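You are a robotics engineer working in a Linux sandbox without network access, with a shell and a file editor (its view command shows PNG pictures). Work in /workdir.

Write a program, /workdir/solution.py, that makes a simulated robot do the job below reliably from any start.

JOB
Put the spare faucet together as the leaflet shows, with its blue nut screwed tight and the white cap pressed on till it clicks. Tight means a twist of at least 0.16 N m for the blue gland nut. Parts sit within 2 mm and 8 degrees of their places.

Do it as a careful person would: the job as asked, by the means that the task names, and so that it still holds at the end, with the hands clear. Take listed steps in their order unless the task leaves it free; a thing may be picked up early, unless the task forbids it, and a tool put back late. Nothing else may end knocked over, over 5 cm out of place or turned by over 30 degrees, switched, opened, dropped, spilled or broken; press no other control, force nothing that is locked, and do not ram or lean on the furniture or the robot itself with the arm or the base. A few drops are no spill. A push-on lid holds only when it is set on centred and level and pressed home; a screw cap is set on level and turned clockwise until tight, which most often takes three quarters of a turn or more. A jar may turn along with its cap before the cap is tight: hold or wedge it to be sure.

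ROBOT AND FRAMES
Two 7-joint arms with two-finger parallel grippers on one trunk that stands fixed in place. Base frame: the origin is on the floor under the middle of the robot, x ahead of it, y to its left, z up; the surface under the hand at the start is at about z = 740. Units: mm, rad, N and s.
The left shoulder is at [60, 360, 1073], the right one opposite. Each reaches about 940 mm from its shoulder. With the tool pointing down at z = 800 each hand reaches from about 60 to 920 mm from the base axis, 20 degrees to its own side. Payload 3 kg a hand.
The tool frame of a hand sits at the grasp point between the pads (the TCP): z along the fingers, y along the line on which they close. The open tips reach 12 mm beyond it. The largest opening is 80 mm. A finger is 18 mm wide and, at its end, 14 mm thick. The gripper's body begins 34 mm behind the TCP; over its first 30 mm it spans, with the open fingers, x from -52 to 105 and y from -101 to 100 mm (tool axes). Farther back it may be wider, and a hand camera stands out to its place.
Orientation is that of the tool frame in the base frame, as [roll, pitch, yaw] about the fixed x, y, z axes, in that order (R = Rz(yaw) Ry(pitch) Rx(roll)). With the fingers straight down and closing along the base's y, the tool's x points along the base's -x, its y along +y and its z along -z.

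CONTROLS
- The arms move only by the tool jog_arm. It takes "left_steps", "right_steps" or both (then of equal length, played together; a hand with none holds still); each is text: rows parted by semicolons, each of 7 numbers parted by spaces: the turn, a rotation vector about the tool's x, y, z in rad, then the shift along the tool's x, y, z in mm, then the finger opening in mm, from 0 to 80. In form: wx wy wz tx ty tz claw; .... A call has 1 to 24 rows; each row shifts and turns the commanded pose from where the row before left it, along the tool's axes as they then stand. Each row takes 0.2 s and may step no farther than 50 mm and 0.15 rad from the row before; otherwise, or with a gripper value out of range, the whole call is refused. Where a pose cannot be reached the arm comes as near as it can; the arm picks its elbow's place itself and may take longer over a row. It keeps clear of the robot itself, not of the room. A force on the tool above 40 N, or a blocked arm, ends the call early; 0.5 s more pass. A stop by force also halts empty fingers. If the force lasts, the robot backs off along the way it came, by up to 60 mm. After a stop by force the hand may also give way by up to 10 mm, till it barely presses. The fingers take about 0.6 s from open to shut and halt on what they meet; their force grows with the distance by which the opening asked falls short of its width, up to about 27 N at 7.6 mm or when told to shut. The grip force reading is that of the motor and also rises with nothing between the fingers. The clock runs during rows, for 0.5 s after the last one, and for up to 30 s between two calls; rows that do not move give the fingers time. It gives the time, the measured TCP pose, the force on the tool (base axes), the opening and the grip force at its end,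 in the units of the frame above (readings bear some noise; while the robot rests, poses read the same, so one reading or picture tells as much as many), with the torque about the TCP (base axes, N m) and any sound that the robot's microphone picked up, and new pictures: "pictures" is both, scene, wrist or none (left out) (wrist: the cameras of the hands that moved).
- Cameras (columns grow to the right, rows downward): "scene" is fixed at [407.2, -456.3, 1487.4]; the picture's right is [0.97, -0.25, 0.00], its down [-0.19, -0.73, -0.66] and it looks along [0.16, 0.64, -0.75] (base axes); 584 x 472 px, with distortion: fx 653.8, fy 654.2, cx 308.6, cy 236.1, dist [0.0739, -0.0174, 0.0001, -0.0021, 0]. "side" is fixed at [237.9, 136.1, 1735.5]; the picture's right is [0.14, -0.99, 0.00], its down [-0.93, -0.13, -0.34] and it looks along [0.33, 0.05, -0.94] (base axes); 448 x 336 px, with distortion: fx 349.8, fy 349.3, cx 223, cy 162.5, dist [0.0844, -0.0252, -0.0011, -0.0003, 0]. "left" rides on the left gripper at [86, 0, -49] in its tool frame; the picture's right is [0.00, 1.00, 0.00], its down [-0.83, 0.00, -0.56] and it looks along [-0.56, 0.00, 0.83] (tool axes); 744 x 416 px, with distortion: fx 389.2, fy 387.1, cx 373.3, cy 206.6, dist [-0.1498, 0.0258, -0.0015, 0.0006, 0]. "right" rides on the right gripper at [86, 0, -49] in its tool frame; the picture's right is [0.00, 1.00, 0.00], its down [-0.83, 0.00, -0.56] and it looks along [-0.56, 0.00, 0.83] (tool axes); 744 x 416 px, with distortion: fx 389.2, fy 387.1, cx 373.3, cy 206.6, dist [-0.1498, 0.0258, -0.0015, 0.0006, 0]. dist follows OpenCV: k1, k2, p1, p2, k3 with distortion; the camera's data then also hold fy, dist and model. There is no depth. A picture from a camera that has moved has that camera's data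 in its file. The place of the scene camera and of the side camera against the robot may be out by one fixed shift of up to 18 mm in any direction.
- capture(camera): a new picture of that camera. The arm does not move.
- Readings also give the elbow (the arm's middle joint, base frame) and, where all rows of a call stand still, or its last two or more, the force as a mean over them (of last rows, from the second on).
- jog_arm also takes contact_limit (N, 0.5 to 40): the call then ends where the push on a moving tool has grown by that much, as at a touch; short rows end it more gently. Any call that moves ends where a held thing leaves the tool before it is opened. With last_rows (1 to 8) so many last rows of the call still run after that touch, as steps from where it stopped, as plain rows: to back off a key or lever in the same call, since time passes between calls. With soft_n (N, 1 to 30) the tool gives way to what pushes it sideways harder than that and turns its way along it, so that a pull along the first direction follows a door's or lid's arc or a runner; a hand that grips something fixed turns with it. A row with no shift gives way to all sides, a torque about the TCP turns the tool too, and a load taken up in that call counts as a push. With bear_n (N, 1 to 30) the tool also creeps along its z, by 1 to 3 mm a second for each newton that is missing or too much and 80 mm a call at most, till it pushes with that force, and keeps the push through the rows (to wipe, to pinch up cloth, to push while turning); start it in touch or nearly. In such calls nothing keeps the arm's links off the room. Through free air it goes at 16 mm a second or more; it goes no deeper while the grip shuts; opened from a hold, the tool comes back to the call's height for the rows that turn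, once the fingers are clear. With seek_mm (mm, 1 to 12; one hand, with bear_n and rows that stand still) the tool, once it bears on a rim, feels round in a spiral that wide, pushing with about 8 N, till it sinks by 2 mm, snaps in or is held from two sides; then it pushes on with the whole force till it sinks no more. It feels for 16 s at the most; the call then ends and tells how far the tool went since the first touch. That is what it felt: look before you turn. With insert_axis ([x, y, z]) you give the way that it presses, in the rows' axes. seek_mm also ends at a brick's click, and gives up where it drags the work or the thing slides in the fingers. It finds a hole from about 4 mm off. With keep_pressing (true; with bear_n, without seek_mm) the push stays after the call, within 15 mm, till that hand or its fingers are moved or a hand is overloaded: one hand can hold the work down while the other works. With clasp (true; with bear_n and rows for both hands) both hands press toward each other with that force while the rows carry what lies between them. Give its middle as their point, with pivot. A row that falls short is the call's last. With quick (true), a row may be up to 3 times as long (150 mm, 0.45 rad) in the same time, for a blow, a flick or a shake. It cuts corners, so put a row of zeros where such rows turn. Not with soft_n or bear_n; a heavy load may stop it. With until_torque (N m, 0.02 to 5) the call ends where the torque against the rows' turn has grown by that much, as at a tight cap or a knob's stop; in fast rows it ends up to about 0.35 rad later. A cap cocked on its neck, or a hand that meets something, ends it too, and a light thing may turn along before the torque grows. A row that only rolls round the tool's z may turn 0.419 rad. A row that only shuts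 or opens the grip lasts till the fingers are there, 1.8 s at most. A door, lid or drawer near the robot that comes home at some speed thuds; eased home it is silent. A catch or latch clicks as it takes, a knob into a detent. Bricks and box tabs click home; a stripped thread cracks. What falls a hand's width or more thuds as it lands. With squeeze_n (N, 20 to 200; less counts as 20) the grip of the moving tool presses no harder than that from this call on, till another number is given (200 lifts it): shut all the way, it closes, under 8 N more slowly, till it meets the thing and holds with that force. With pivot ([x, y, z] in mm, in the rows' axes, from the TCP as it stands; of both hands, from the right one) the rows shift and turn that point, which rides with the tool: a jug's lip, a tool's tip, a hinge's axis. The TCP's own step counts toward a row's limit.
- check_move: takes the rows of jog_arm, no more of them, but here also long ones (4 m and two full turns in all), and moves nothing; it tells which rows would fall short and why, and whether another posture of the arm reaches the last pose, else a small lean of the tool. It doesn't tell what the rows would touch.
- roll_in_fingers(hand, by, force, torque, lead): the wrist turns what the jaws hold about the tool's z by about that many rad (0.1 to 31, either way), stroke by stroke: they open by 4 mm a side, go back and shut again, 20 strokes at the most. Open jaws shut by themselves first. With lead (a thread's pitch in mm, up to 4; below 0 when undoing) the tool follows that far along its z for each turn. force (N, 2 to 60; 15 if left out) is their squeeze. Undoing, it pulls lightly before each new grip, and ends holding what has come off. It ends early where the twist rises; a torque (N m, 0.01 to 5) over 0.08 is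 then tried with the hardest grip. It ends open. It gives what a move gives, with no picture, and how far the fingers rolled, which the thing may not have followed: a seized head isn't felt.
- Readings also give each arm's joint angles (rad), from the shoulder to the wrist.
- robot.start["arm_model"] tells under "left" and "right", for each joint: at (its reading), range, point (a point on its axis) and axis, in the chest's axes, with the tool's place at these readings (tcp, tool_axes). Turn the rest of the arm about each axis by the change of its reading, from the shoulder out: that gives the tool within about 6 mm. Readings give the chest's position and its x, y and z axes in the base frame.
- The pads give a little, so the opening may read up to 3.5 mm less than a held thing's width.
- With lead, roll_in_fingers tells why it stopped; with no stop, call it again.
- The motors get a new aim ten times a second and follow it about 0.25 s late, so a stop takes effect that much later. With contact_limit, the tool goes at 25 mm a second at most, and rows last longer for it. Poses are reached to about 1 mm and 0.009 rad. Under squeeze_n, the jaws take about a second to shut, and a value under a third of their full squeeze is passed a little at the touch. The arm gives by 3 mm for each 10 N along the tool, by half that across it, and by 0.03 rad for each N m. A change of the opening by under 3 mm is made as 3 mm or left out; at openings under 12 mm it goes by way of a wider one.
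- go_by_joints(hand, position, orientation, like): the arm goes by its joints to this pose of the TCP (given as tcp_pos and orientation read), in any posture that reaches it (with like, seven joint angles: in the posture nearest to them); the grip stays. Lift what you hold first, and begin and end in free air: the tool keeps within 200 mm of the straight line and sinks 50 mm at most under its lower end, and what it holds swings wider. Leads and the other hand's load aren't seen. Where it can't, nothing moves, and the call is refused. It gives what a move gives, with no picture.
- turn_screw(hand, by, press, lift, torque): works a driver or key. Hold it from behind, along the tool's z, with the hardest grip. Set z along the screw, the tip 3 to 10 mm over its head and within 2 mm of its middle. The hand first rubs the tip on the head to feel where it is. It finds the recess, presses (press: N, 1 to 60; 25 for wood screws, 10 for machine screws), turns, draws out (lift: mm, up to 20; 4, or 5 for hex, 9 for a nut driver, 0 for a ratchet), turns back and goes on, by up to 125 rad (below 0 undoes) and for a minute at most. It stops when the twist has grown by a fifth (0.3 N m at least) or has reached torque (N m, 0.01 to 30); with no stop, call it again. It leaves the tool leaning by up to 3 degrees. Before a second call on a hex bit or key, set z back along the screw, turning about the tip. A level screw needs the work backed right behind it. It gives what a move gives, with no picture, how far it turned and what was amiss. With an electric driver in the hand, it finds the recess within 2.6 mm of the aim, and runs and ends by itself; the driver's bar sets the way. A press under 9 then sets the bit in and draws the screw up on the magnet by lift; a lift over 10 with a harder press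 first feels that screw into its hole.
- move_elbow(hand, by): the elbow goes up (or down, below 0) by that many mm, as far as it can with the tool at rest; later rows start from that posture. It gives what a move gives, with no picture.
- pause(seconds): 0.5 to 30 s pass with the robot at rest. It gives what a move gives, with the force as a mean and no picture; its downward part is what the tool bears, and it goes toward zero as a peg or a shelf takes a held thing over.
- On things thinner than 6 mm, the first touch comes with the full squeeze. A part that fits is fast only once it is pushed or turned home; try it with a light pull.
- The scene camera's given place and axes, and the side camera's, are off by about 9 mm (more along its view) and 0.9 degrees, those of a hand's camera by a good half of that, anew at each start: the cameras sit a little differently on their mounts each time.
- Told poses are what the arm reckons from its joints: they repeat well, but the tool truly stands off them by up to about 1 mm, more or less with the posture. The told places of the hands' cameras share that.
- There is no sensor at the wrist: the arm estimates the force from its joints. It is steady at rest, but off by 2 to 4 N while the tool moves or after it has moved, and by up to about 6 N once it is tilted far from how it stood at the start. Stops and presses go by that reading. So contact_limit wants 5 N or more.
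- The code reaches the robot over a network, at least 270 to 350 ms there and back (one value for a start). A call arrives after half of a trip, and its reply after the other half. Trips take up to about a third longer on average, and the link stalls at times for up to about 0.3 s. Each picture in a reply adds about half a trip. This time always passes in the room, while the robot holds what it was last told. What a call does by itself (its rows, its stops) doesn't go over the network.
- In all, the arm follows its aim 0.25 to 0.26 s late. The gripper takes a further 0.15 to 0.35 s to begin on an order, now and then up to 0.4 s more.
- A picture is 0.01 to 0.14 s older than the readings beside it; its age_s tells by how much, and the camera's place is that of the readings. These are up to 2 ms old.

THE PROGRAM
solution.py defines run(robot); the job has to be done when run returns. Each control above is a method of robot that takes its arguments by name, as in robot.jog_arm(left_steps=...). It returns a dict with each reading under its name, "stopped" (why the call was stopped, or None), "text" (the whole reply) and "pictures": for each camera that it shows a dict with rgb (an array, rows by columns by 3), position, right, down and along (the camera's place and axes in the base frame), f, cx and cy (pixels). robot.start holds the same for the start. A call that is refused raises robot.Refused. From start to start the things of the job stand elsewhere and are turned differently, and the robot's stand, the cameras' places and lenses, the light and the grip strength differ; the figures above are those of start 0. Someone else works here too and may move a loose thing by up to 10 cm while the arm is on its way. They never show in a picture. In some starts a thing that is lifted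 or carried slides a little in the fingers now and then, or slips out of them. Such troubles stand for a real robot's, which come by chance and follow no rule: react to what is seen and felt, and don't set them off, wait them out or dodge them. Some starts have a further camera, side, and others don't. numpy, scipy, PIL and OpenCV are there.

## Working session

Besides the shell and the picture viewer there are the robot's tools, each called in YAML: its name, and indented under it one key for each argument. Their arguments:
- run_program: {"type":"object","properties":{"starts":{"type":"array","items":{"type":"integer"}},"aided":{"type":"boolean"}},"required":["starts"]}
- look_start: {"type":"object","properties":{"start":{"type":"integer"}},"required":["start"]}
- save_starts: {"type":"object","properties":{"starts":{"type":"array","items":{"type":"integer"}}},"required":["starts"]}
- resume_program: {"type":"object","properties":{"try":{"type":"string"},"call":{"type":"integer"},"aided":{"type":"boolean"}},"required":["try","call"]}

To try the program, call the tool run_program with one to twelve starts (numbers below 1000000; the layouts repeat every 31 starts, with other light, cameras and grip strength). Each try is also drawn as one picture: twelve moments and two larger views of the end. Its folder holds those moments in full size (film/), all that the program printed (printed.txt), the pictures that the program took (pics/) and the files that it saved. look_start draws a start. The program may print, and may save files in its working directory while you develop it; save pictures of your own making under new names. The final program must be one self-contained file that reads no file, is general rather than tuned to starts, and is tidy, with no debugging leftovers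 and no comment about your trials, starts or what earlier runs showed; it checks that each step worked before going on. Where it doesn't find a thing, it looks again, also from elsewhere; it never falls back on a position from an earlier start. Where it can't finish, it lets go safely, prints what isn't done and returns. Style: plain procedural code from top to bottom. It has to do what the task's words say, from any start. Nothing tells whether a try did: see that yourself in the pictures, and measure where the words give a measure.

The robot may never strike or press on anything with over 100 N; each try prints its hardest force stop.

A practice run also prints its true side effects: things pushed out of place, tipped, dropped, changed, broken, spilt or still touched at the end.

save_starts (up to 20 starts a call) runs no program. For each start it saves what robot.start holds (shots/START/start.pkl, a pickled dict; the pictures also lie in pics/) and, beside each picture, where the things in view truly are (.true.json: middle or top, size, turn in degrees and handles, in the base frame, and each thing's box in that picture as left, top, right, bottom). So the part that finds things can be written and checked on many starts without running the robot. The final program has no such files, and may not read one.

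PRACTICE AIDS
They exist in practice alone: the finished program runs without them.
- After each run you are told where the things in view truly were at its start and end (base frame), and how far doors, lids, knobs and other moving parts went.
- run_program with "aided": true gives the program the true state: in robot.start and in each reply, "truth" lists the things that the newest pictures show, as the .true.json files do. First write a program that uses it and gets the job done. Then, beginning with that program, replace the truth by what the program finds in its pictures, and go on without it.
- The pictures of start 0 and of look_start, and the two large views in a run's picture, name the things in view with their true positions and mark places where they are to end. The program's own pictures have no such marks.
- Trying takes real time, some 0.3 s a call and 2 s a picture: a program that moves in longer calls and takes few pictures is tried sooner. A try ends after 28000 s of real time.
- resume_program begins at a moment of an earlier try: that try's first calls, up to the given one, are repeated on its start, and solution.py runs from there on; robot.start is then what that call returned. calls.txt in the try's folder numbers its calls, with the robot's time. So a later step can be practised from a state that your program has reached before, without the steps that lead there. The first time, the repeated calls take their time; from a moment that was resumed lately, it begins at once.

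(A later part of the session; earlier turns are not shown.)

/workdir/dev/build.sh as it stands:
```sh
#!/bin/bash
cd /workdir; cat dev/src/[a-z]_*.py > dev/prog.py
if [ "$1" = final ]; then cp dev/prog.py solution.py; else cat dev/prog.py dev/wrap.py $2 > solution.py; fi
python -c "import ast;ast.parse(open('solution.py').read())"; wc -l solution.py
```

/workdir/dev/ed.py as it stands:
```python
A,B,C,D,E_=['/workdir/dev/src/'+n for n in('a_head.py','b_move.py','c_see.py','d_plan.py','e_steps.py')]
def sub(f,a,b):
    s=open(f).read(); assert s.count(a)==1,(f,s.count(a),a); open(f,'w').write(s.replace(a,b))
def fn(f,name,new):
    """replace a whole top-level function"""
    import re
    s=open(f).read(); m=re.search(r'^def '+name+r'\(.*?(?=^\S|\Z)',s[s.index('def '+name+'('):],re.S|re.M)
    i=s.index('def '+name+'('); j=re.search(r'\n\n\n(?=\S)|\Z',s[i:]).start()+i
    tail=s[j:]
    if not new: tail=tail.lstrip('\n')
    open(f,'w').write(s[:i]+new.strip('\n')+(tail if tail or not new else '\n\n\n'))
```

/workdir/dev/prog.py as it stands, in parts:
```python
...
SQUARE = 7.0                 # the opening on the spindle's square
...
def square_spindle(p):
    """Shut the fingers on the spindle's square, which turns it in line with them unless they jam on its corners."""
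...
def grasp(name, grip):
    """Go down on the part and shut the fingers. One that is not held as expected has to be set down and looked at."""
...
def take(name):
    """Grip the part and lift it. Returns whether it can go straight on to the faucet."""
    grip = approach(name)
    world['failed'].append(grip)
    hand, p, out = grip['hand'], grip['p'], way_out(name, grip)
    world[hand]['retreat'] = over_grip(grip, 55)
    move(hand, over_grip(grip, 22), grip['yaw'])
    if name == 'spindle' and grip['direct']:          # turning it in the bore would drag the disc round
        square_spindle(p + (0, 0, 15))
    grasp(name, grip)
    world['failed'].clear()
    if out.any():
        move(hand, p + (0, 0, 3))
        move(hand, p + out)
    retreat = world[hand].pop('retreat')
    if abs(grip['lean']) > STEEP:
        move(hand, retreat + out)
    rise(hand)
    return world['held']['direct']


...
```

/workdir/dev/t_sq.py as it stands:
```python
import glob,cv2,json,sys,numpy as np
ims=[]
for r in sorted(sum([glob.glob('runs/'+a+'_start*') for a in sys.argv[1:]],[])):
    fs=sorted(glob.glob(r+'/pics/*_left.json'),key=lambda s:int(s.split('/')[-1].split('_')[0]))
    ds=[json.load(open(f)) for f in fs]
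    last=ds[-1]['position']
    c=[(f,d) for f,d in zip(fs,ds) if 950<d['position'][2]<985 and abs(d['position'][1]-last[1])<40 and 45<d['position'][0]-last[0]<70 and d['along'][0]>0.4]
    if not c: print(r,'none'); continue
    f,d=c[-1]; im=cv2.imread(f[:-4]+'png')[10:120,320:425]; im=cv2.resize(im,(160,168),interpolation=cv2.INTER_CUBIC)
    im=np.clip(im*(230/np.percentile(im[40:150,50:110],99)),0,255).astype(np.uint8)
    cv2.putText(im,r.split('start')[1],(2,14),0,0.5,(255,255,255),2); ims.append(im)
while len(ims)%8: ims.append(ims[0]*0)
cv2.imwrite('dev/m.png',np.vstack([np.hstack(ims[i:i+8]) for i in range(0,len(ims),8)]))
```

View /workdir/dev/m.png

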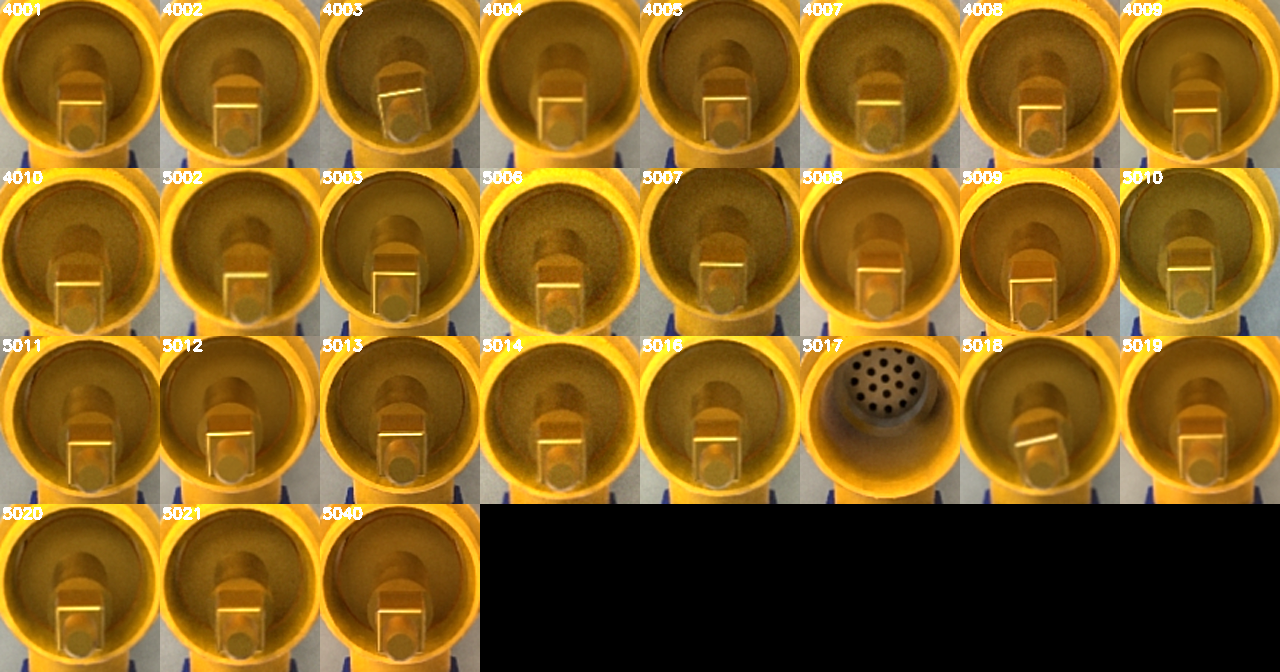

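```bash
cd /workdir; grep -H "~slid" runs/*/printed.txt | sed -E 's#runs/([0-9]+)_start([0-9]+)/printed.txt: +~slid#\1 \2#' | awk '!s[$1 $2 $3]++' | head -50; ls dev/x_*.py; cat dev/x_lev.py | head -40
```

```text
019 124 packing ring lower_onto_faucet 44 [-0.6  0.   3.4] tilt 0 yaw 75
020 124 strainer take 15 [ 2.4 -0.3 -0. ] tilt 0 yaw 26
020 124 disc lower_onto_faucet 29 [ 0.8 -0.3  3.9] tilt 0 yaw -3
022 128 seat ring put_on 24 [ 0.3 -0.5 -2.1] tilt 1 yaw -52
022 128 lever put_on 57 [ 0.6 -0.2  2.1] tilt 5 yaw -1
022 148 nut take 47 [ 2.1  0.  -0.8] tilt 0 yaw -125
023 129 seat ring take 25 [ 3.1  0.  -0.5] tilt 0 yaw 96
023 129 disc put_on 34 [-0.8  0.6  3.7] tilt 0 yaw 4
023 148 spindle put_on 39 [0.4 0.6 2.6] tilt 0 yaw -89
023 148 nut take 48 [ 2.3  0.2 -0.8] tilt 0 yaw -125
026 182 spindle take 35 [ 2.1  1.  -0.5] tilt 0 yaw 30
031 155 lever take 51 [ 4.6  0.5 -0. ] tilt 0 yaw 0
031 155 cap put_on 61 [-1.9  0.4 -0.1] tilt 0 yaw 109
031 160 seat ring take 33 [ 3.6 -0.3 -0.5] tilt 0 yaw 96
033 157 seat ring take 20 [ 0.7  0.2 -2.1] tilt 1 yaw -79
033 160 seat ring take 50 [-0.7  0.2 -2.1] tilt 178 yaw 88
033 29 seat ring take 20 [ 3.1 -0.3 -2.4] tilt 0 yaw 6
033 29 cap take 170 [-2.5 -0.1  0. ] tilt 0 yaw -93
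034 186 seat ring take 20 [-0.4  0.  -2.1] tilt 1 yaw -23
034 186 lever take 45 [-2.3 -1.1 -0.3] tilt 3 yaw -3
034 188 disc put_on 26 [-2.   0.1 -0.4] tilt 0 yaw 0
034 191 nut take 51 [ 3.4 -0.  -2.6] tilt 0 yaw -63
035 191 nut take 55 [ 5.4  0.6 -3.8] tilt 0 yaw -62
035 191 cap take 70 [-1.9  0.2  0. ] tilt 0 yaw -2
035 192 cap put_on 66 [-2.5  0.6  0.3] tilt 0 yaw 156
035 210 cap take 75 [-2.5 -0.2  0.4] tilt 0 yaw -83
035 213 lever put_on 54 [ 0.1 -0.2  2.3] tilt 4 yaw 0
042 251 lever put_on 66 [0.1 0.5 1.9] tilt 4 yaw 1
042 256 spindle put_on 34 [-0.5  0.3  2.1] tilt 0 yaw -37
042 257 spindle put_on 59 [-0.9  0.4  4.1] tilt 0 yaw 17
042 273 cap take 52 [ 1.9 -0.2 -1.1] tilt 0 yaw -99
047 298 lever put_on 48 [0.2 0.3 2. ] tilt 5 yaw 0
048 286 lever put_on 92 [0.6 1.  1.2] tilt 4 yaw 1
048 301 spindle take 31 [ 1.9 -0.3  0.5] tilt 0 yaw -141
048 303 strainer put_on 16 [1.1 0.4 4.7] tilt 1 yaw -55
048 303 nut put_on 52 [1.9 0.4 5.7] tilt 3 yaw -125
053 335 disc put_on 28 [-2.7  0.8  0.2] tilt 0 yaw -180
053 336 spindle grasp 34 [-2.1 -0.1 -0.5] tilt 0 yaw -139
053 337 seat ring grasp 30 [ 0.3 -0.5 -2.1] tilt 1 yaw -89
053 338 disc grasp 28 [-0.7 -2.   0.5] tilt 0 yaw 180
053 338 packing ring grasp 41 [ 3.7 -0.5 -0.9] tilt 1 yaw 55
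053 338 cap put_on 67 [-0.  -2.   0.8] tilt 0 yaw 48
053 339 seat ring grasp 30 [ 2.9 -0.5 -2.3] tilt 0 yaw 6
dev/x_drop.py
dev/x_lev.py
dev/x_over.py
dev/x_under.py

import builtins as _b
def print(*a,**k): _b.print(*a,file=open('detail.txt','a'))
def _say(*a): _b.print(*a); print('#',*a)
def _truth(name):
    t=_log['truth']; t=[v for k,v in t.items() if _KEY[name] in k]
    return t[0] if t else None
def _fetch(name):
    for k in range(6):
        if take(name): return k
        set_down()
    raise Trouble('it could not be brought to lie as needed')
def _run(robot):
    world.clear()
    world.update(robot=robot, reply=robot.start, parts={}, todo=list(PARTS), failed=[], fixed=np.zeros((0, 3)), brought=None, fallen=None, screwed=0.0, heard='')
    for hand in SHOULDER:
        world[hand] = dict(opening=80.0, mount=np.zeros(6)); adopt_pose(hand)
    persist('prep',prepare, SURVEYS)

    global possible_grips
    PG=possible_grips; name='lever'; world['todo']=[name]+[n for n in PARTS if n!=name]
    for want in _TURNS:
        def only(n):
            for g in PG(n):
                if want is None or 'held' in world or (abs(wrap(g[1]-world['parts'][n]['pose'][3],180)-want[0])<1 and g[2]==want[1]): yield g
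        possible_grips=only; n0=_log['n']
        try:
            persist('pick',take,[[name]]*2); H=world['held']; shoot(H['hand']); t=_truth(name)
            line=f"{want} {H['hand'][0]} turn {wrap(-H['turned'],180):.0f} lean {H['lean']} o{world['reply'][H['hand']+'_opening']} -> turn {wrap(H['yaw']-t['yaw'],180):.0f} tilt {t['tilt']} z {t['centre'][2]} pics {_log['n']-n0}"
            set_down(); _say(line)
        except (Lost,Trouble) as e: _say(want,'FAIL',e); recover()
        finally: possible_grips=PG
```

```bash
cd /workdir; python - <<'E'
import sys; sys.path.insert(0,'dev')
from ed import *
sub(D,"""    if name == 'spindle' and grip['direct']:          # turning it in the bore would drag the disc round
        square_spindle(p + (0, 0, 15))
    grasp(name, grip)
""","""    if name == 'spindle' and grip['direct']:          # its square keeps it in line; turned later, it would drag the disc
        p = p + (0, 0, 14)
        square_spindle(p)
        grip = dict(grip, p=p, width=SQUARE)
    grasp(name, grip)
""")
sub(D,"# its square keeps it in line; turned later, it would drag the disc","# held by its square: turned in the bore, it drags the disc")
E
dev/build.sh dev; awk 'length>120' dev/prog.py
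```

```text
1507 solution.py
```

run_program:
  starts: [5018,4003,286,257,256,251]
  aided: true

```text
start 5018: the program ran to its end; ended at 870 s after 510 calls; force stops 0; side effects: none; picture: runs/062_start5018/film.png
truly, at the start (base frame, mm): steel strainer cup middle [552.0, 62.0, 746.0], turned -149.0 degrees; black seat ring middle [784.0, 166.0, 745.0], turned -89.0 degrees; white valve disc middle [641.0, 181.0, 745.0], turned -166.0 degrees; brass spindle middle [623.0, 97.0, 766.0], turned 30.0 degrees; red packing ring middle [569.0, 7.0, 745.0], turned -75.0 degrees; blue faucet lever middle [578.0, -72.0, 746.0], turned 118.0 degrees; blue gland nut middle [702.0, -77.0, 748.0], turned 77.0 degrees; white lever cap middle [707.0, 233.0, 746.0], turned 102.0 degrees
truly, at the end (base frame, mm): steel strainer cup middle [670.0, 70.0, 800.0], turned -116.0 degrees; black seat ring middle [670.0, 70.0, 811.0], turned -100.0 degrees; white valve disc middle [670.0, 70.0, 822.0], turned -93.0 degrees; brass spindle middle [670.0, 70.0, 854.0], turned 179.0 degrees; red packing ring middle [670.0, 70.0, 841.0], turned -94.0 degrees; blue faucet lever middle [642.0, 70.0, 867.0], turned 179.0 degrees; blue gland nut middle [670.0, 70.0, 844.0], turned 107.0 degrees; white lever cap middle [670.0, 70.0, 880.0], turned 111.0 degrees; fan wheel middle [570.0, -460.0, 761.0], turned -90.0 degrees
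prepared [670.8  70.5] -180.0 lean 0 missing []
  plan spindle l -90 31 relay 31 w11 624 97 0 
   ~heard thud 723.7
   ~stop 723.7 stopped in row 6 (left hand): the held thing left the tool; the commanded pose is now the measured one [592.2, -96.6, 912.3] 0.0
fitting the lever: stopped in row 6 (left hand): the held thing left the tool; the commanded pose is now the measured one
   ~heard snap 851.9
END 11 elbow (373, 130.9) q7 2.843 cpu 25 pics 60 todo []

start 4003: the program ran to its end; ended at 1016 s after 651 calls; force stops 0; side effects: none; picture: runs/062_start4003/film.png
truly, at the start (base frame, mm): steel strainer cup middle [564.0, 104.0, 746.0], turned 28.0 degrees; black seat ring middle [618.0, 36.0, 745.0], turned -151.0 degrees; white valve disc middle [471.0, 142.0, 745.0], turned 81.0 degrees; brass spindle middle [698.0, -230.0, 766.0], turned 2.0 degrees; red packing ring middle [677.0, 334.0, 745.0], turned -108.0 degrees; blue faucet lever middle [609.0, -79.0, 746.0], turned 62.0 degrees; blue gland nut middle [568.0, 189.0, 748.0], turned -79.0 degrees; white lever cap middle [679.0, -41.0, 746.0], turned 44.0 degrees
truly, at the end (base frame, mm): steel strainer cup middle [720.0, 70.0, 800.0], turned 44.0 degrees; black seat ring middle [720.0, 69.0, 811.0], turned -179.0 degrees; white valve disc middle [720.0, 70.0, 822.0], turned 90.0 degrees; brass spindle middle [720.0, 70.0, 854.0], turned 89.0 degrees; red packing ring middle [720.0, 70.0, 841.0], turned -95.0 degrees; blue faucet lever middle [692.0, 70.0, 867.0], turned 179.0 degrees; blue gland nut middle [720.0, 70.0, 844.0], turned -57.0 degrees; white lever cap middle [720.0, 70.0, 880.0], turned -7.0 degrees; fan wheel middle [620.0, -460.0, 761.0],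 turned -90.0 degrees
prepared [719.6  69.9] -180.0 lean 0 missing []
  plan strainer l -30 0 relay 0 w26.5 564 103 0 
  plan seat ring l 40 31 relay 31 w26.5 620 37 0 
   ~stop 245.3 stopped in row 1 (left hand): the held thing left the tool; the commanded pose is now the measured one [470.7, 20.0, 774.0] 0.0
fitting the seat ring: stopped in row 1 (left hand): the held thing left the tool; the commanded pose is now the measured one
  plan spindle r 10 0 relay 0 w11 697 -230 0 
   ~heard thud 602.4
   ~stop 602.4 stopped in row 4 (left hand): the held thing left the tool; the commanded pose is now the measured one [693.4, 240.1, 924.7] 0.0
fitting the packing ring: stopped in row 4 (left hand): the held thing left the tool; the commanded pose is now the measured one
   ~heard snap 1001.0
END 11 elbow (383, 267.4) q7 2.091 cpu 33 pics 76 todo []

start 286: the program ran to its end; ended at 911 s after 544 calls; force stops 0; side effects: none; picture: runs/062_start286/film.png
truly, at the start (base frame, mm): steel strainer cup middle [829.0, 213.0, 746.0], turned 89.0 degrees; black seat ring middle [721.0, -204.0, 745.0], turned 164.0 degrees; white valve disc middle [749.0, -32.0, 745.0], turned 88.0 degrees; brass spindle middle [868.0, -150.0, 766.0], turned 29.0 degrees; red packing ring middle [844.0, 274.0, 745.0], turned 86.0 degrees; blue faucet lever middle [658.0, -96.0, 746.0], turned -109.0 degrees; blue gland nut middle [746.0, 184.0, 748.0], turned 87.0 degrees; white lever cap middle [593.0, 13.0, 746.0], turned 91.0 degrees; fan wheel middle [670.0, -460.0, 761.0], turned -90.0 degrees
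truly, at the end (base frame, mm): steel strainer cup middle [769.0, 70.0, 800.0], turned 66.0 degrees; black seat ring middle [770.0, 70.0, 811.0], turned -98.0 degrees; white valve disc middle [770.0, 70.0, 822.0], turned 92.0 degrees; brass spindle middle [770.0, 70.0, 854.0], turned 91.0 degrees; red packing ring middle [770.0, 70.0, 841.0], turned 98.0 degrees; blue faucet lever middle [742.0, 70.0, 867.0], turned -179.0 degrees; blue gland nut middle [770.0, 70.0, 844.0], turned 137.0 degrees; white lever cap middle [770.0, 70.0, 880.0], turned 124.0 degrees; fan wheel middle [670.0, -460.0, 761.0], turned -90.0 degrees
prepared [769.5  70.3] -180.0 lean 0 missing []
  plan seat ring r 10 0 relay 0 w26.5 721 -205 0 
   ~heard thud 209.0
   ~stop 209.0 stopped in row 15 (right hand): the held thing left the tool; the commanded pose is now the measured one [599.8, 369.9, 1019.6] 44.1
fitting the seat ring: stopped in row 15 (right hand): the held thing left the tool; the commanded pose is now the measured one
  plan disc r 60 0 relay 0 w26.5 748 -32 0 
  plan spindle r 10 16 relay 16 w11 865 -147 0 
   ~heard snap 898.9
END 4 elbow (362, 363.1) q7 1.808 cpu 26 pics 61 todo []

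start 257: the program ran to its end; ended at 926 s after 567 calls; force stops 0; side effects: none; picture: runs/062_start257/film.png
truly, at the start (base frame, mm): steel strainer cup middle [476.0, 231.0, 746.0], turned 84.0 degrees; black seat ring middle [725.0, -170.0, 745.0], turned 143.0 degrees; white valve disc middle [694.0, -83.0, 745.0], turned -111.0 degrees; brass spindle middle [755.0, -84.0, 766.0], turned 1.0 degrees; red packing ring middle [546.0, 59.0, 745.0], turned -40.0 degrees; blue faucet lever middle [599.0, -204.0, 746.0], turned -107.0 degrees; blue gland nut middle [677.0, 222.0, 748.0], turned -72.0 degrees; white lever cap middle [646.0, -22.0, 746.0], turned -20.0 degrees
truly, at the end (base frame, mm): steel strainer cup middle [720.0, 70.0, 800.0], turned 94.0 degrees; black seat ring middle [719.0, 71.0, 811.0], turned -155.0 degrees; white valve disc middle [720.0, 71.0, 822.0], turned -90.0 degrees; brass spindle middle [720.0, 70.0, 854.0], turned -91.0 degrees; red packing ring middle [720.0, 70.0, 841.0], turned -12.0 degrees; blue faucet lever middle [692.0, 71.0, 867.0], turned 179.0 degrees; blue gland nut middle [720.0, 70.0, 844.0], turned -59.0 degrees; white lever cap middle [720.0, 70.0, 880.0], turned -79.0 degrees; fan wheel middle [620.0, -460.0, 761.0], turned -90.0 degrees
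prepared [719.8  70. ] 179.5 lean 0 missing []
  plan seat ring r 20 0 relay 0 w26.5 724 -170 0 
  plan spindle r 20 0 relay 0 w11 754 -85 0 
   ~heard thud 387.2
   ~stop 387.2 stopped in row 3 (right hand): the held thing left the tool; the commanded pose is now the measured one [599.1, 369.8, 1020.0] 43.4
fitting the spindle: stopped in row 3 (right hand): the held thing left the tool; the commanded pose is now the measured one
  plan spindle l -84 -48 relay 32 w11 441 -51 276 90
   ~heard snap 911.3
END 9 elbow (363, 254.5) q7 2.077 cpu 26 pics 61 todo []

start 256: the program ran to its end; ended at 682 s after 421 calls; force stops 0; side effects: none; picture: runs/062_start256/film.png
truly, at the start (base frame, mm): steel strainer cup middle [616.0, 262.0, 746.0], turned -73.0 degrees; black seat ring middle [610.0, -31.0, 745.0], turned 95.0 degrees; white valve disc middle [600.0, 355.0, 745.0], turned -64.0 degrees; brass spindle middle [503.0, -124.0, 766.0], turned -35.0 degrees; red packing ring middle [472.0, 117.0, 745.0], turned -56.0 degrees; blue faucet lever middle [565.0, -242.0, 746.0], turned -30.0 degrees; blue gland nut middle [668.0, 190.0, 748.0], turned -93.0 degrees; white lever cap middle [724.0, 407.0, 746.0], turned -1.0 degrees
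truly, at the end (base frame, mm): steel strainer cup middle [719.0, 70.0, 800.0], turned -60.0 degrees; black seat ring middle [720.0, 70.0, 811.0], turned 164.0 degrees; white valve disc middle [720.0, 71.0, 822.0], turned 91.0 degrees; brass spindle middle [720.0, 70.0, 854.0], turned 0.0 degrees; red packing ring middle [720.0, 70.0, 841.0], turned -25.0 degrees; blue faucet lever middle [692.0, 70.0, 867.0], turned 180.0 degrees; blue gland nut middle [720.0, 70.0, 844.0], turned -48.0 degrees; white lever cap middle [720.0, 70.0, 880.0], turned -1.0 degrees; fan wheel middle [620.0, -460.0, 761.0], turned -90.0 degrees
prepared [719.9  69.8] -180.0 lean 0 missing []
   ~heard snap 666.6
END 7 elbow (389, 193.6) q7 2.663 cpu 16 pics 42 todo []

start 251: the program ran to its end; ended at 964 s after 596 calls; force stops 0; side effects: none; picture: runs/062_start251/film.png
truly, at the start (base frame, mm): steel strainer cup middle [539.0, 342.0, 746.0], turned -75.0 degrees; black seat ring middle [530.0, 124.0, 745.0], turned -103.0 degrees; white valve disc middle [650.0, 0.0, 745.0], turned -175.0 degrees; brass spindle middle [688.0, -217.0, 766.0], turned -114.0 degrees; red packing ring middle [681.0, 219.0, 745.0], turned -86.0 degrees; blue faucet lever middle [569.0, -98.0, 746.0], turned 53.0 degrees; blue gland nut middle [566.0, 241.0, 748.0], turned -95.0 degrees; white lever cap middle [495.0, 222.0, 746.0], turned -8.0 degrees
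truly, at the end (base frame, mm): steel strainer cup middle [670.0, 120.0, 800.0], turned -70.0 degrees; black seat ring middle [671.0, 120.0, 811.0], turned -60.0 degrees; white valve disc middle [670.0, 120.0, 822.0], turned 90.0 degrees; red packing ring middle [670.0, 120.0, 841.0], turned -22.0 degrees; blue faucet lever middle [642.0, 120.0, 867.0], turned -179.0 degrees; blue gland nut middle [670.0, 120.0, 844.0], turned -77.0 degrees; white lever cap middle [670.0, 120.0, 880.0], turned 12.0 degrees; fan wheel middle [570.0, -410.0, 761.0], turned -90.0 degrees
prepared [669.3 119.3] -180.0 lean 0 missing []
  plan spindle r 10 0 relay 0 w11 686 -218 0 
   ~heard thud 393.4
   ~stop 393.4 stopped in row 4 (left hand): the held thing left the tool; the commanded pose is now the measured one [535.5, 47.4, 925.0] 0.0
fitting the spindle: stopped in row 4 (left hand): the held thing left the tool; the commanded pose is now the measured one
   ~heard thud 823.9
   ~stop 823.9 stopped in row 12 (left hand): the held thing left the tool; the commanded pose is now the measured one [593.1, -34.6, 925.6] 0.0
fitting the lever: stopped in row 12 (left hand): the held thing left the tool; the commanded pose is now the measured one
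   ~heard snap 951.8
END 9 elbow (390, 839.9) q7 3.199 cpu 30 pics 73 todo []
```

```bash
cd /workdir; python dev/t_sq.py 062; python - <<'E'
import re
p='dev/src/e_steps.py'; s=open(p).read().rstrip('\n')+'\n'; open(p,'w').write(s)
E
dev/build.sh final; cp solution.py dev/final_v3.py; md5sum solution.py
```

```text
runs/062_start286 none
1450 solution.py
bcf6617af6056e5030a1ba3effed0a4c  solution.py
```

View /workdir/dev/m.png

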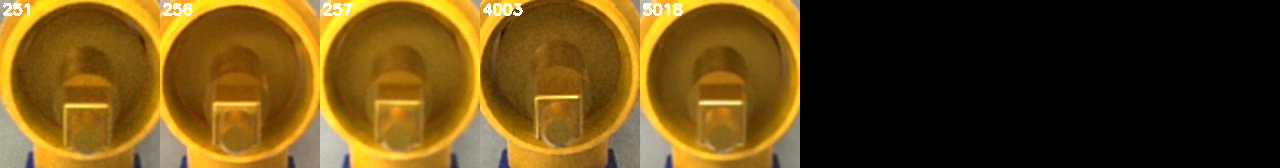

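run_program:
  starts: [5022,5023,5024,5025,5026,5027,5028,5029,5030,5031,5032,5033]

```text
start 5022: the program ran to its end; ended at 739 s after 443 calls; force stops 0; side effects: none; picture: runs/063_start5022/film.png
truly, at the start (base frame, mm): steel strainer cup middle [523.0, 339.0, 746.0], turned 26.0 degrees; black seat ring middle [761.0, 17.0, 745.0], turned -22.0 degrees; white valve disc middle [453.0, 209.0, 745.0], turned 14.0 degrees; brass spindle middle [549.0, -76.0, 766.0], turned 70.0 degrees; red packing ring middle [622.0, 95.0, 745.0], turned 74.0 degrees; blue faucet lever middle [670.0, 246.0, 746.0], turned 32.0 degrees; blue gland nut middle [587.0, 8.0, 748.0], turned 95.0 degrees; white lever cap middle [723.0, 469.0, 746.0], turned 109.0 degrees; fan wheel middle [620.0, -360.0, 761.0], turned -90.0 degrees
truly, at the end (base frame, mm): steel strainer cup middle [720.0, 170.0, 800.0], turned 28.0 degrees; black seat ring middle [720.0, 170.0, 811.0], turned 8.0 degrees; white valve disc middle [720.0, 170.0, 822.0], turned 91.0 degrees; brass spindle middle [720.0, 170.0, 854.0], turned 88.0 degrees; red packing ring middle [720.0, 170.0, 841.0], turned 42.0 degrees; blue faucet lever middle [692.0, 170.0, 867.0], turned 178.0 degrees; blue gland nut middle [720.0, 170.0, 844.0], turned 126.0 degrees; white lever cap middle [720.0, 170.0, 880.0], turned 99.0 degrees; faucet leaflet middle [976.0, 243.0, 873.0], turned -91.0 degrees; fan wheel middle [620.0, -360.0, 761.0], turned -90.0 degrees

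start 5023: the program ran to its end; ended at 794 s after 490 calls; force stops 0; side effects: none; picture: runs/063_start5023/film.png
truly, at the start (base frame, mm): steel strainer cup middle [759.0, 276.0, 746.0], turned -43.0 degrees; black seat ring middle [448.0, -97.0, 745.0], turned -55.0 degrees; white valve disc middle [602.0, 349.0, 745.0], turned -3.0 degrees; brass spindle middle [610.0, -163.0, 766.0], turned -162.0 degrees; red packing ring middle [468.0, 229.0, 745.0], turned 15.0 degrees; blue faucet lever middle [757.0, -69.0, 746.0], turned -138.0 degrees; blue gland nut middle [535.0, -72.0, 748.0], turned 162.0 degrees; white lever cap middle [518.0, 270.0, 746.0], turned 166.0 degrees
truly, at the end (base frame, mm): steel strainer cup middle [671.0, 70.0, 800.0], turned -33.0 degrees; black seat ring middle [670.0, 70.0, 811.0], turned -27.0 degrees; white valve disc middle [670.0, 70.0, 822.0], turned 90.0 degrees; brass spindle middle [670.0, 70.0, 854.0], turned 180.0 degrees; red packing ring middle [670.0, 70.0, 841.0], turned 56.0 degrees; blue faucet lever middle [642.0, 69.0, 867.0], turned 180.0 degrees; blue gland nut middle [670.0, 70.0, 844.0], turned -168.0 degrees; white lever cap middle [670.0, 70.0, 880.0], turned 164.0 degrees; fan wheel middle [570.0, -460.0, 761.0], turned -90.0 degrees

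start 5024: the program ran to its end; ended at 762 s after 474 calls; force stops 0; side effects: none; picture: runs/063_start5024/film.png
truly, at the start (base frame, mm): steel strainer cup middle [643.0, 419.0, 746.0], turned 145.0 degrees; black seat ring middle [573.0, 287.0, 745.0], turned -80.0 degrees; white valve disc middle [705.0, 444.0, 745.0], turned -44.0 degrees; brass spindle middle [640.0, 163.0, 766.0], turned 53.0 degrees; red packing ring middle [641.0, 80.0, 745.0], turned -175.0 degrees; blue faucet lever middle [702.0, 21.0, 746.0], turned -12.0 degrees; blue gland nut middle [531.0, -85.0, 748.0], turned -169.0 degrees; white lever cap middle [716.0, 361.0, 746.0], turned 145.0 degrees
truly, at the end (base frame, mm): steel strainer cup middle [720.0, 120.0, 800.0], turned 131.0 degrees; black seat ring middle [720.0, 120.0, 811.0], turned -70.0 degrees; white valve disc middle [720.0, 120.0, 822.0], turned -88.0 degrees; brass spindle middle [720.0, 120.0, 854.0], turned 179.0 degrees; red packing ring middle [720.0, 120.0, 841.0], turned 178.0 degrees; blue faucet lever middle [692.0, 120.0, 867.0], turned 179.0 degrees; blue gland nut middle [720.0, 120.0, 844.0], turned -126.0 degrees; white lever cap middle [720.0, 120.0, 880.0], turned 145.0 degrees; fan wheel middle [620.0, -410.0, 761.0], turned -90.0 degrees; faucet leaflet middle [940.0, 142.0, 873.0], turned -86.0 degrees

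start 5025: the program ran to its end; ended at 922 s after 578 calls; force stops 0; side effects: none; picture: runs/063_start5025/film.png
truly, at the start (base frame, mm): steel strainer cup middle [539.0, 342.0, 746.0], turned -75.0 degrees; black seat ring middle [530.0, 124.0, 745.0], turned -103.0 degrees; white valve disc middle [650.0, 0.0, 745.0], turned -175.0 degrees; brass spindle middle [688.0, -217.0, 766.0], turned -114.0 degrees; red packing ring middle [681.0, 219.0, 745.0], turned -86.0 degrees; blue faucet lever middle [569.0, -98.0, 746.0], turned 53.0 degrees; blue gland nut middle [566.0, 241.0, 748.0], turned -95.0 degrees; white lever cap middle [495.0, 222.0, 746.0], turned -8.0 degrees
truly, at the end (base frame, mm): steel strainer cup middle [670.0, 120.0, 800.0], turned -4.0 degrees; black seat ring middle [670.0, 120.0, 811.0], turned -52.0 degrees; white valve disc middle [670.0, 121.0, 822.0], turned 92.0 degrees; brass spindle middle [670.0, 120.0, 854.0], turned -91.0 degrees; red packing ring middle [670.0, 120.0, 841.0], turned -11.0 degrees; blue faucet lever middle [642.0, 120.0, 867.0], turned 179.0 degrees; blue gland nut middle [670.0, 120.0, 844.0], turned -71.0 degrees; white lever cap middle [670.0, 120.0, 880.0], turned 13.0 degrees; fan wheel middle [570.0, -410.0, 761.0], turned -90.0 degrees
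fitting the strainer: stopped in row 3 (left hand): the held thing left the tool; the commanded pose is now the measured one

start 5026: the program ran to its end; ended at 893 s after 554 calls; force stops 0; side effects: none; picture: runs/063_start5026/film.png
truly, at the start (base frame, mm): steel strainer cup middle [564.0, 104.0, 746.0], turned 28.0 degrees; black seat ring middle [618.0, 36.0, 745.0], turned -151.0 degrees; white valve disc middle [471.0, 142.0, 745.0], turned 81.0 degrees; brass spindle middle [698.0, -230.0, 766.0], turned 2.0 degrees; red packing ring middle [677.0, 334.0, 745.0], turned -108.0 degrees; blue faucet lever middle [609.0, -79.0, 746.0], turned 62.0 degrees; blue gland nut middle [568.0, 189.0, 748.0], turned -79.0 degrees; white lever cap middle [679.0, -41.0, 746.0], turned 44.0 degrees
truly, at the end (base frame, mm): steel strainer cup middle [720.0, 70.0, 800.0], turned 82.0 degrees; black seat ring middle [720.0, 70.0, 811.0], turned -155.0 degrees; white valve disc middle [720.0, 70.0, 822.0], turned 92.0 degrees; brass spindle middle [720.0, 70.0, 854.0], turned 90.0 degrees; red packing ring middle [720.0, 70.0, 841.0], turned -108.0 degrees; blue faucet lever middle [692.0, 70.0, 867.0], turned 180.0 degrees; blue gland nut middle [720.0, 70.0, 844.0], turned -54.0 degrees; white lever cap middle [720.0, 70.0, 880.0], turned -16.0 degrees; fan wheel middle [620.0, -460.0, 761.0], turned -90.0 degrees
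fitting the seat ring: stopped in row 2 (left hand): the held thing left the tool; the commanded pose is now the measured one

start 5027: the program ran to its end; ended at 1053 s after 655 calls; force stops 0; side effects: none; picture: runs/063_start5027/film.png
truly, at the start (base frame, mm): steel strainer cup middle [823.0, 243.0, 746.0], turned -134.0 degrees; black seat ring middle [812.0, -145.0, 745.0], turned 96.0 degrees; white valve disc middle [653.0, -18.0, 745.0], turned 54.0 degrees; brass spindle middle [731.0, 194.0, 766.0], turned -15.0 degrees; red packing ring middle [594.0, 194.0, 745.0], turned -19.0 degrees; blue faucet lever middle [503.0, -68.0, 746.0], turned -109.0 degrees; blue gland nut middle [626.0, 74.0, 748.0], turned -63.0 degrees; white lever cap middle [735.0, -61.0, 746.0], turned -2.0 degrees
truly, at the end (base frame, mm): steel strainer cup middle [720.0, 70.0, 800.0], turned -122.0 degrees; black seat ring middle [720.0, 70.0, 811.0], turned 136.0 degrees; white valve disc middle [720.0, 70.0, 822.0], turned -90.0 degrees; brass spindle middle [720.0, 70.0, 854.0], turned 179.0 degrees; red packing ring middle [720.0, 70.0, 841.0], turned 16.0 degrees; blue faucet lever middle [692.0, 70.0, 867.0], turned 179.0 degrees; blue gland nut middle [720.0, 70.0, 844.0], turned -7.0 degrees; white lever cap middle [720.0, 70.0, 880.0], turned -42.0 degrees; fan wheel middle [620.0, -460.0, 761.0], turned -90.0 degrees
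fitting the spindle: stopped in row 6 (left hand): the held thing left the tool; the commanded pose is now the measured one

start 5028: the program ran to its end; ended at 804 s after 500 calls; force stops 0; side effects: none; picture: runs/063_start5028/film.png
truly, at the start (base frame, mm): steel strainer cup middle [561.0, -28.0, 746.0], turned 37.0 degrees; black seat ring middle [648.0, 299.0, 745.0], turned 174.0 degrees; white valve disc middle [600.0, 97.0, 745.0], turned -95.0 degrees; brass spindle middle [678.0, -119.0, 766.0], turned -39.0 degrees; red packing ring middle [713.0, 417.0, 745.0], turned -69.0 degrees; blue faucet lever middle [773.0, -7.0, 746.0], turned 6.0 degrees; blue gland nut middle [586.0, -191.0, 748.0], turned 122.0 degrees; white lever cap middle [505.0, 112.0, 746.0], turned 156.0 degrees
truly, at the end (base frame, mm): steel strainer cup middle [670.0, 70.0, 800.0], turned 118.0 degrees; black seat ring middle [670.0, 71.0, 811.0], turned -180.0 degrees; white valve disc middle [670.0, 70.0, 822.0], turned 90.0 degrees; brass spindle middle [670.0, 70.0, 854.0], turned 0.0 degrees; red packing ring middle [670.0, 70.0, 841.0], turned -79.0 degrees; blue faucet lever middle [642.0, 70.0, 867.0], turned -180.0 degrees; blue gland nut middle [670.0, 70.0, 844.0], turned 174.0 degrees; white lever cap middle [670.0, 70.0, 880.0], turned -174.0 degrees; fan wheel middle [570.0, -460.0, 761.0], turned -90.0 degrees; faucet leaflet middle [929.0, 154.0, 873.0], turned -89.0 degrees

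start 5029: the program ran to its end; ended at 951 s after 604 calls; force stops 0; side effects: none; picture: runs/063_start5029/film.png
truly, at the start (base frame, mm): steel strainer cup middle [829.0, 213.0, 746.0], turned 89.0 degrees; black seat ring middle [720.0, -205.0, 745.0], turned 164.0 degrees; white valve disc middle [749.0, -32.0, 745.0], turned 88.0 degrees; brass spindle middle [868.0, -150.0, 766.0], turned 29.0 degrees; red packing ring middle [844.0, 273.0, 745.0], turned 86.0 degrees; blue faucet lever middle [658.0, -97.0, 746.0], turned -109.0 degrees; blue gland nut middle [746.0, 184.0, 748.0], turned 87.0 degrees; white lever cap middle [593.0, 13.0, 746.0], turned 91.0 degrees
truly, at the end (base frame, mm): steel strainer cup middle [770.0, 70.0, 800.0], turned 65.0 degrees; black seat ring middle [770.0, 70.0, 811.0], turned -138.0 degrees; white valve disc middle [770.0, 70.0, 822.0], turned 90.0 degrees; brass spindle middle [770.0, 70.0, 854.0], turned 90.0 degrees; red packing ring middle [770.0, 70.0, 841.0], turned 101.0 degrees; blue faucet lever middle [742.0, 70.0, 867.0], turned -180.0 degrees; blue gland nut middle [770.0, 70.0, 844.0], turned 141.0 degrees; white lever cap middle [770.0, 70.0, 880.0], turned 121.0 degrees; fan wheel middle [670.0, -460.0, 761.0], turned -90.0 degrees

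start 5030: the program ran to its end; ended at 694 s after 398 calls; force stops 0; side effects: none; picture: runs/063_start5030/film.png
truly, at the start (base frame, mm): steel strainer cup middle [616.0, 262.0, 746.0], turned -74.0 degrees; black seat ring middle [610.0, -32.0, 745.0], turned 95.0 degrees; white valve disc middle [600.0, 354.0, 745.0], turned -64.0 degrees; brass spindle middle [503.0, -125.0, 766.0], turned -35.0 degrees; red packing ring middle [472.0, 117.0, 745.0], turned -56.0 degrees; blue faucet lever middle [565.0, -242.0, 746.0], turned -30.0 degrees; blue gland nut middle [668.0, 189.0, 748.0], turned -93.0 degrees; white lever cap middle [724.0, 407.0, 746.0], turned -1.0 degrees
truly, at the end (base frame, mm): steel strainer cup middle [720.0, 70.0, 800.0], turned -60.0 degrees; black seat ring middle [720.0, 70.0, 811.0], turned 165.0 degrees; white valve disc middle [720.0, 70.0, 822.0], turned 91.0 degrees; brass spindle middle [721.0, 70.0, 854.0], turned 0.0 degrees; red packing ring middle [721.0, 70.0, 841.0], turned -26.0 degrees; blue faucet lever middle [692.0, 70.0, 867.0], turned -180.0 degrees; blue gland nut middle [720.0, 70.0, 844.0], turned -53.0 degrees; white lever cap middle [720.0, 70.0, 880.0], turned -1.0 degrees; fan wheel middle [620.0, -460.0, 761.0], turned -90.0 degrees

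start 5031: the program ran to its end; ended at 876 s after 549 calls; force stops 0; side effects: none; picture: runs/063_start5031/film.png
truly, at the start (base frame, mm): steel strainer cup middle [476.0, 231.0, 746.0], turned 84.0 degrees; black seat ring middle [725.0, -170.0, 745.0], turned 143.0 degrees; white valve disc middle [694.0, -83.0, 745.0], turned -111.0 degrees; brass spindle middle [755.0, -84.0, 766.0], turned 1.0 degrees; red packing ring middle [546.0, 59.0, 745.0], turned -40.0 degrees; blue faucet lever middle [599.0, -204.0, 746.0], turned -107.0 degrees; blue gland nut middle [677.0, 222.0, 748.0], turned -72.0 degrees; white lever cap middle [646.0, -22.0, 746.0], turned -20.0 degrees; fan wheel middle [620.0, -460.0, 761.0], turned -90.0 degrees; blower side plate middle [787.0, -459.0, 765.0], turned -70.0 degrees
truly, at the end (base frame, mm): steel strainer cup middle [720.0, 70.0, 800.0], turned 112.0 degrees; black seat ring middle [720.0, 70.0, 811.0], turned -149.0 degrees; white valve disc middle [720.0, 70.0, 822.0], turned -88.0 degrees; brass spindle middle [720.0, 70.0, 854.0], turned 91.0 degrees; red packing ring middle [720.0, 70.0, 841.0], turned -13.0 degrees; blue faucet lever middle [692.0, 70.0, 867.0], turned -179.0 degrees; blue gland nut middle [720.0, 70.0, 844.0], turned -63.0 degrees; white lever cap middle [720.0, 70.0, 880.0], turned -79.0 degrees; fan wheel middle [620.0, -460.0, 761.0], turned -90.0 degrees
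fitting the strainer: stopped in row 2 (left hand): the held thing left the tool; the commanded pose is now the measured one

start 5032: the program ran to its end; ended at 640 s after 415 calls; force stops 0; side effects: none; picture: runs/063_start5032/film.png
truly, at the start (base frame, mm): steel strainer cup middle [650.0, 325.0, 746.0], turned -64.0 degrees; black seat ring middle [582.0, 163.0, 745.0], turned -110.0 degrees; white valve disc middle [549.0, 309.0, 745.0], turned 94.0 degrees; brass spindle middle [627.0, 236.0, 766.0], turned -137.0 degrees; red packing ring middle [633.0, 452.0, 745.0], turned 138.0 degrees; blue faucet lever middle [698.0, -89.0, 746.0], turned -22.0 degrees; blue gland nut middle [730.0, 51.0, 748.0], turned -21.0 degrees; white lever cap middle [567.0, 118.0, 746.0], turned 74.0 degrees; faucet leaflet middle [959.0, 113.0, 873.0], turned -93.0 degrees; fan wheel middle [620.0, -360.0, 761.0], turned -90.0 degrees
truly, at the end (base frame, mm): steel strainer cup middle [719.0, 170.0, 800.0], turned -91.0 degrees; black seat ring middle [720.0, 170.0, 811.0], turned -163.0 degrees; white valve disc middle [720.0, 170.0, 822.0], turned 89.0 degrees; brass spindle middle [720.0, 170.0, 854.0], turned -91.0 degrees; red packing ring middle [720.0, 170.0, 841.0], turned 143.0 degrees; blue faucet lever middle [692.0, 170.0, 867.0], turned 179.0 degrees; blue gland nut middle [720.0, 170.0, 844.0], turned -66.0 degrees; white lever cap middle [720.0, 170.0, 880.0], turned 83.0 degrees; fan wheel middle [620.0, -360.0, 761.0], turned -90.0 degrees

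start 5033: the program ran to its end; ended at 863 s after 522 calls; force stops 0; side effects: none; picture: runs/063_start5033/film.png
truly, at the start (base frame, mm): steel strainer cup middle [718.0, 259.0, 746.0], turned -98.0 degrees; black seat ring middle [522.0, -174.0, 745.0], turned 22.0 degrees; white valve disc middle [494.0, 181.0, 745.0], turned 173.0 degrees; brass spindle middle [577.0, -191.0, 766.0], turned 81.0 degrees; red packing ring middle [492.0, 277.0, 745.0], turned -79.0 degrees; blue faucet lever middle [740.0, -187.0, 746.0], turned -105.0 degrees; blue gland nut middle [646.0, -112.0, 748.0], turned -94.0 degrees; white lever cap middle [594.0, 190.0, 746.0], turned 89.0 degrees
truly, at the end (base frame, mm): steel strainer cup middle [721.0, 70.0, 800.0], turned -92.0 degrees; black seat ring middle [719.0, 69.0, 811.0], turned 90.0 degrees; white valve disc middle [720.0, 70.0, 822.0], turned -89.0 degrees; brass spindle middle [720.0, 70.0, 854.0], turned 90.0 degrees; red packing ring middle [720.0, 70.0, 841.0], turned -70.0 degrees; blue faucet lever middle [692.0, 69.0, 867.0], turned -180.0 degrees; blue gland nut middle [720.0, 70.0, 844.0], turned -54.0 degrees; white lever cap middle [720.0, 70.0, 880.0], turned 147.0 degrees; fan wheel middle [620.0, -460.0, 761.0], turned -90.0 degrees; faucet leaflet middle [917.0, 161.0, 873.0], turned -87.0 degrees
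fitting the disc: stopped in row 7 (left hand): the held thing left the tool; the commanded pose is now the measured one
```

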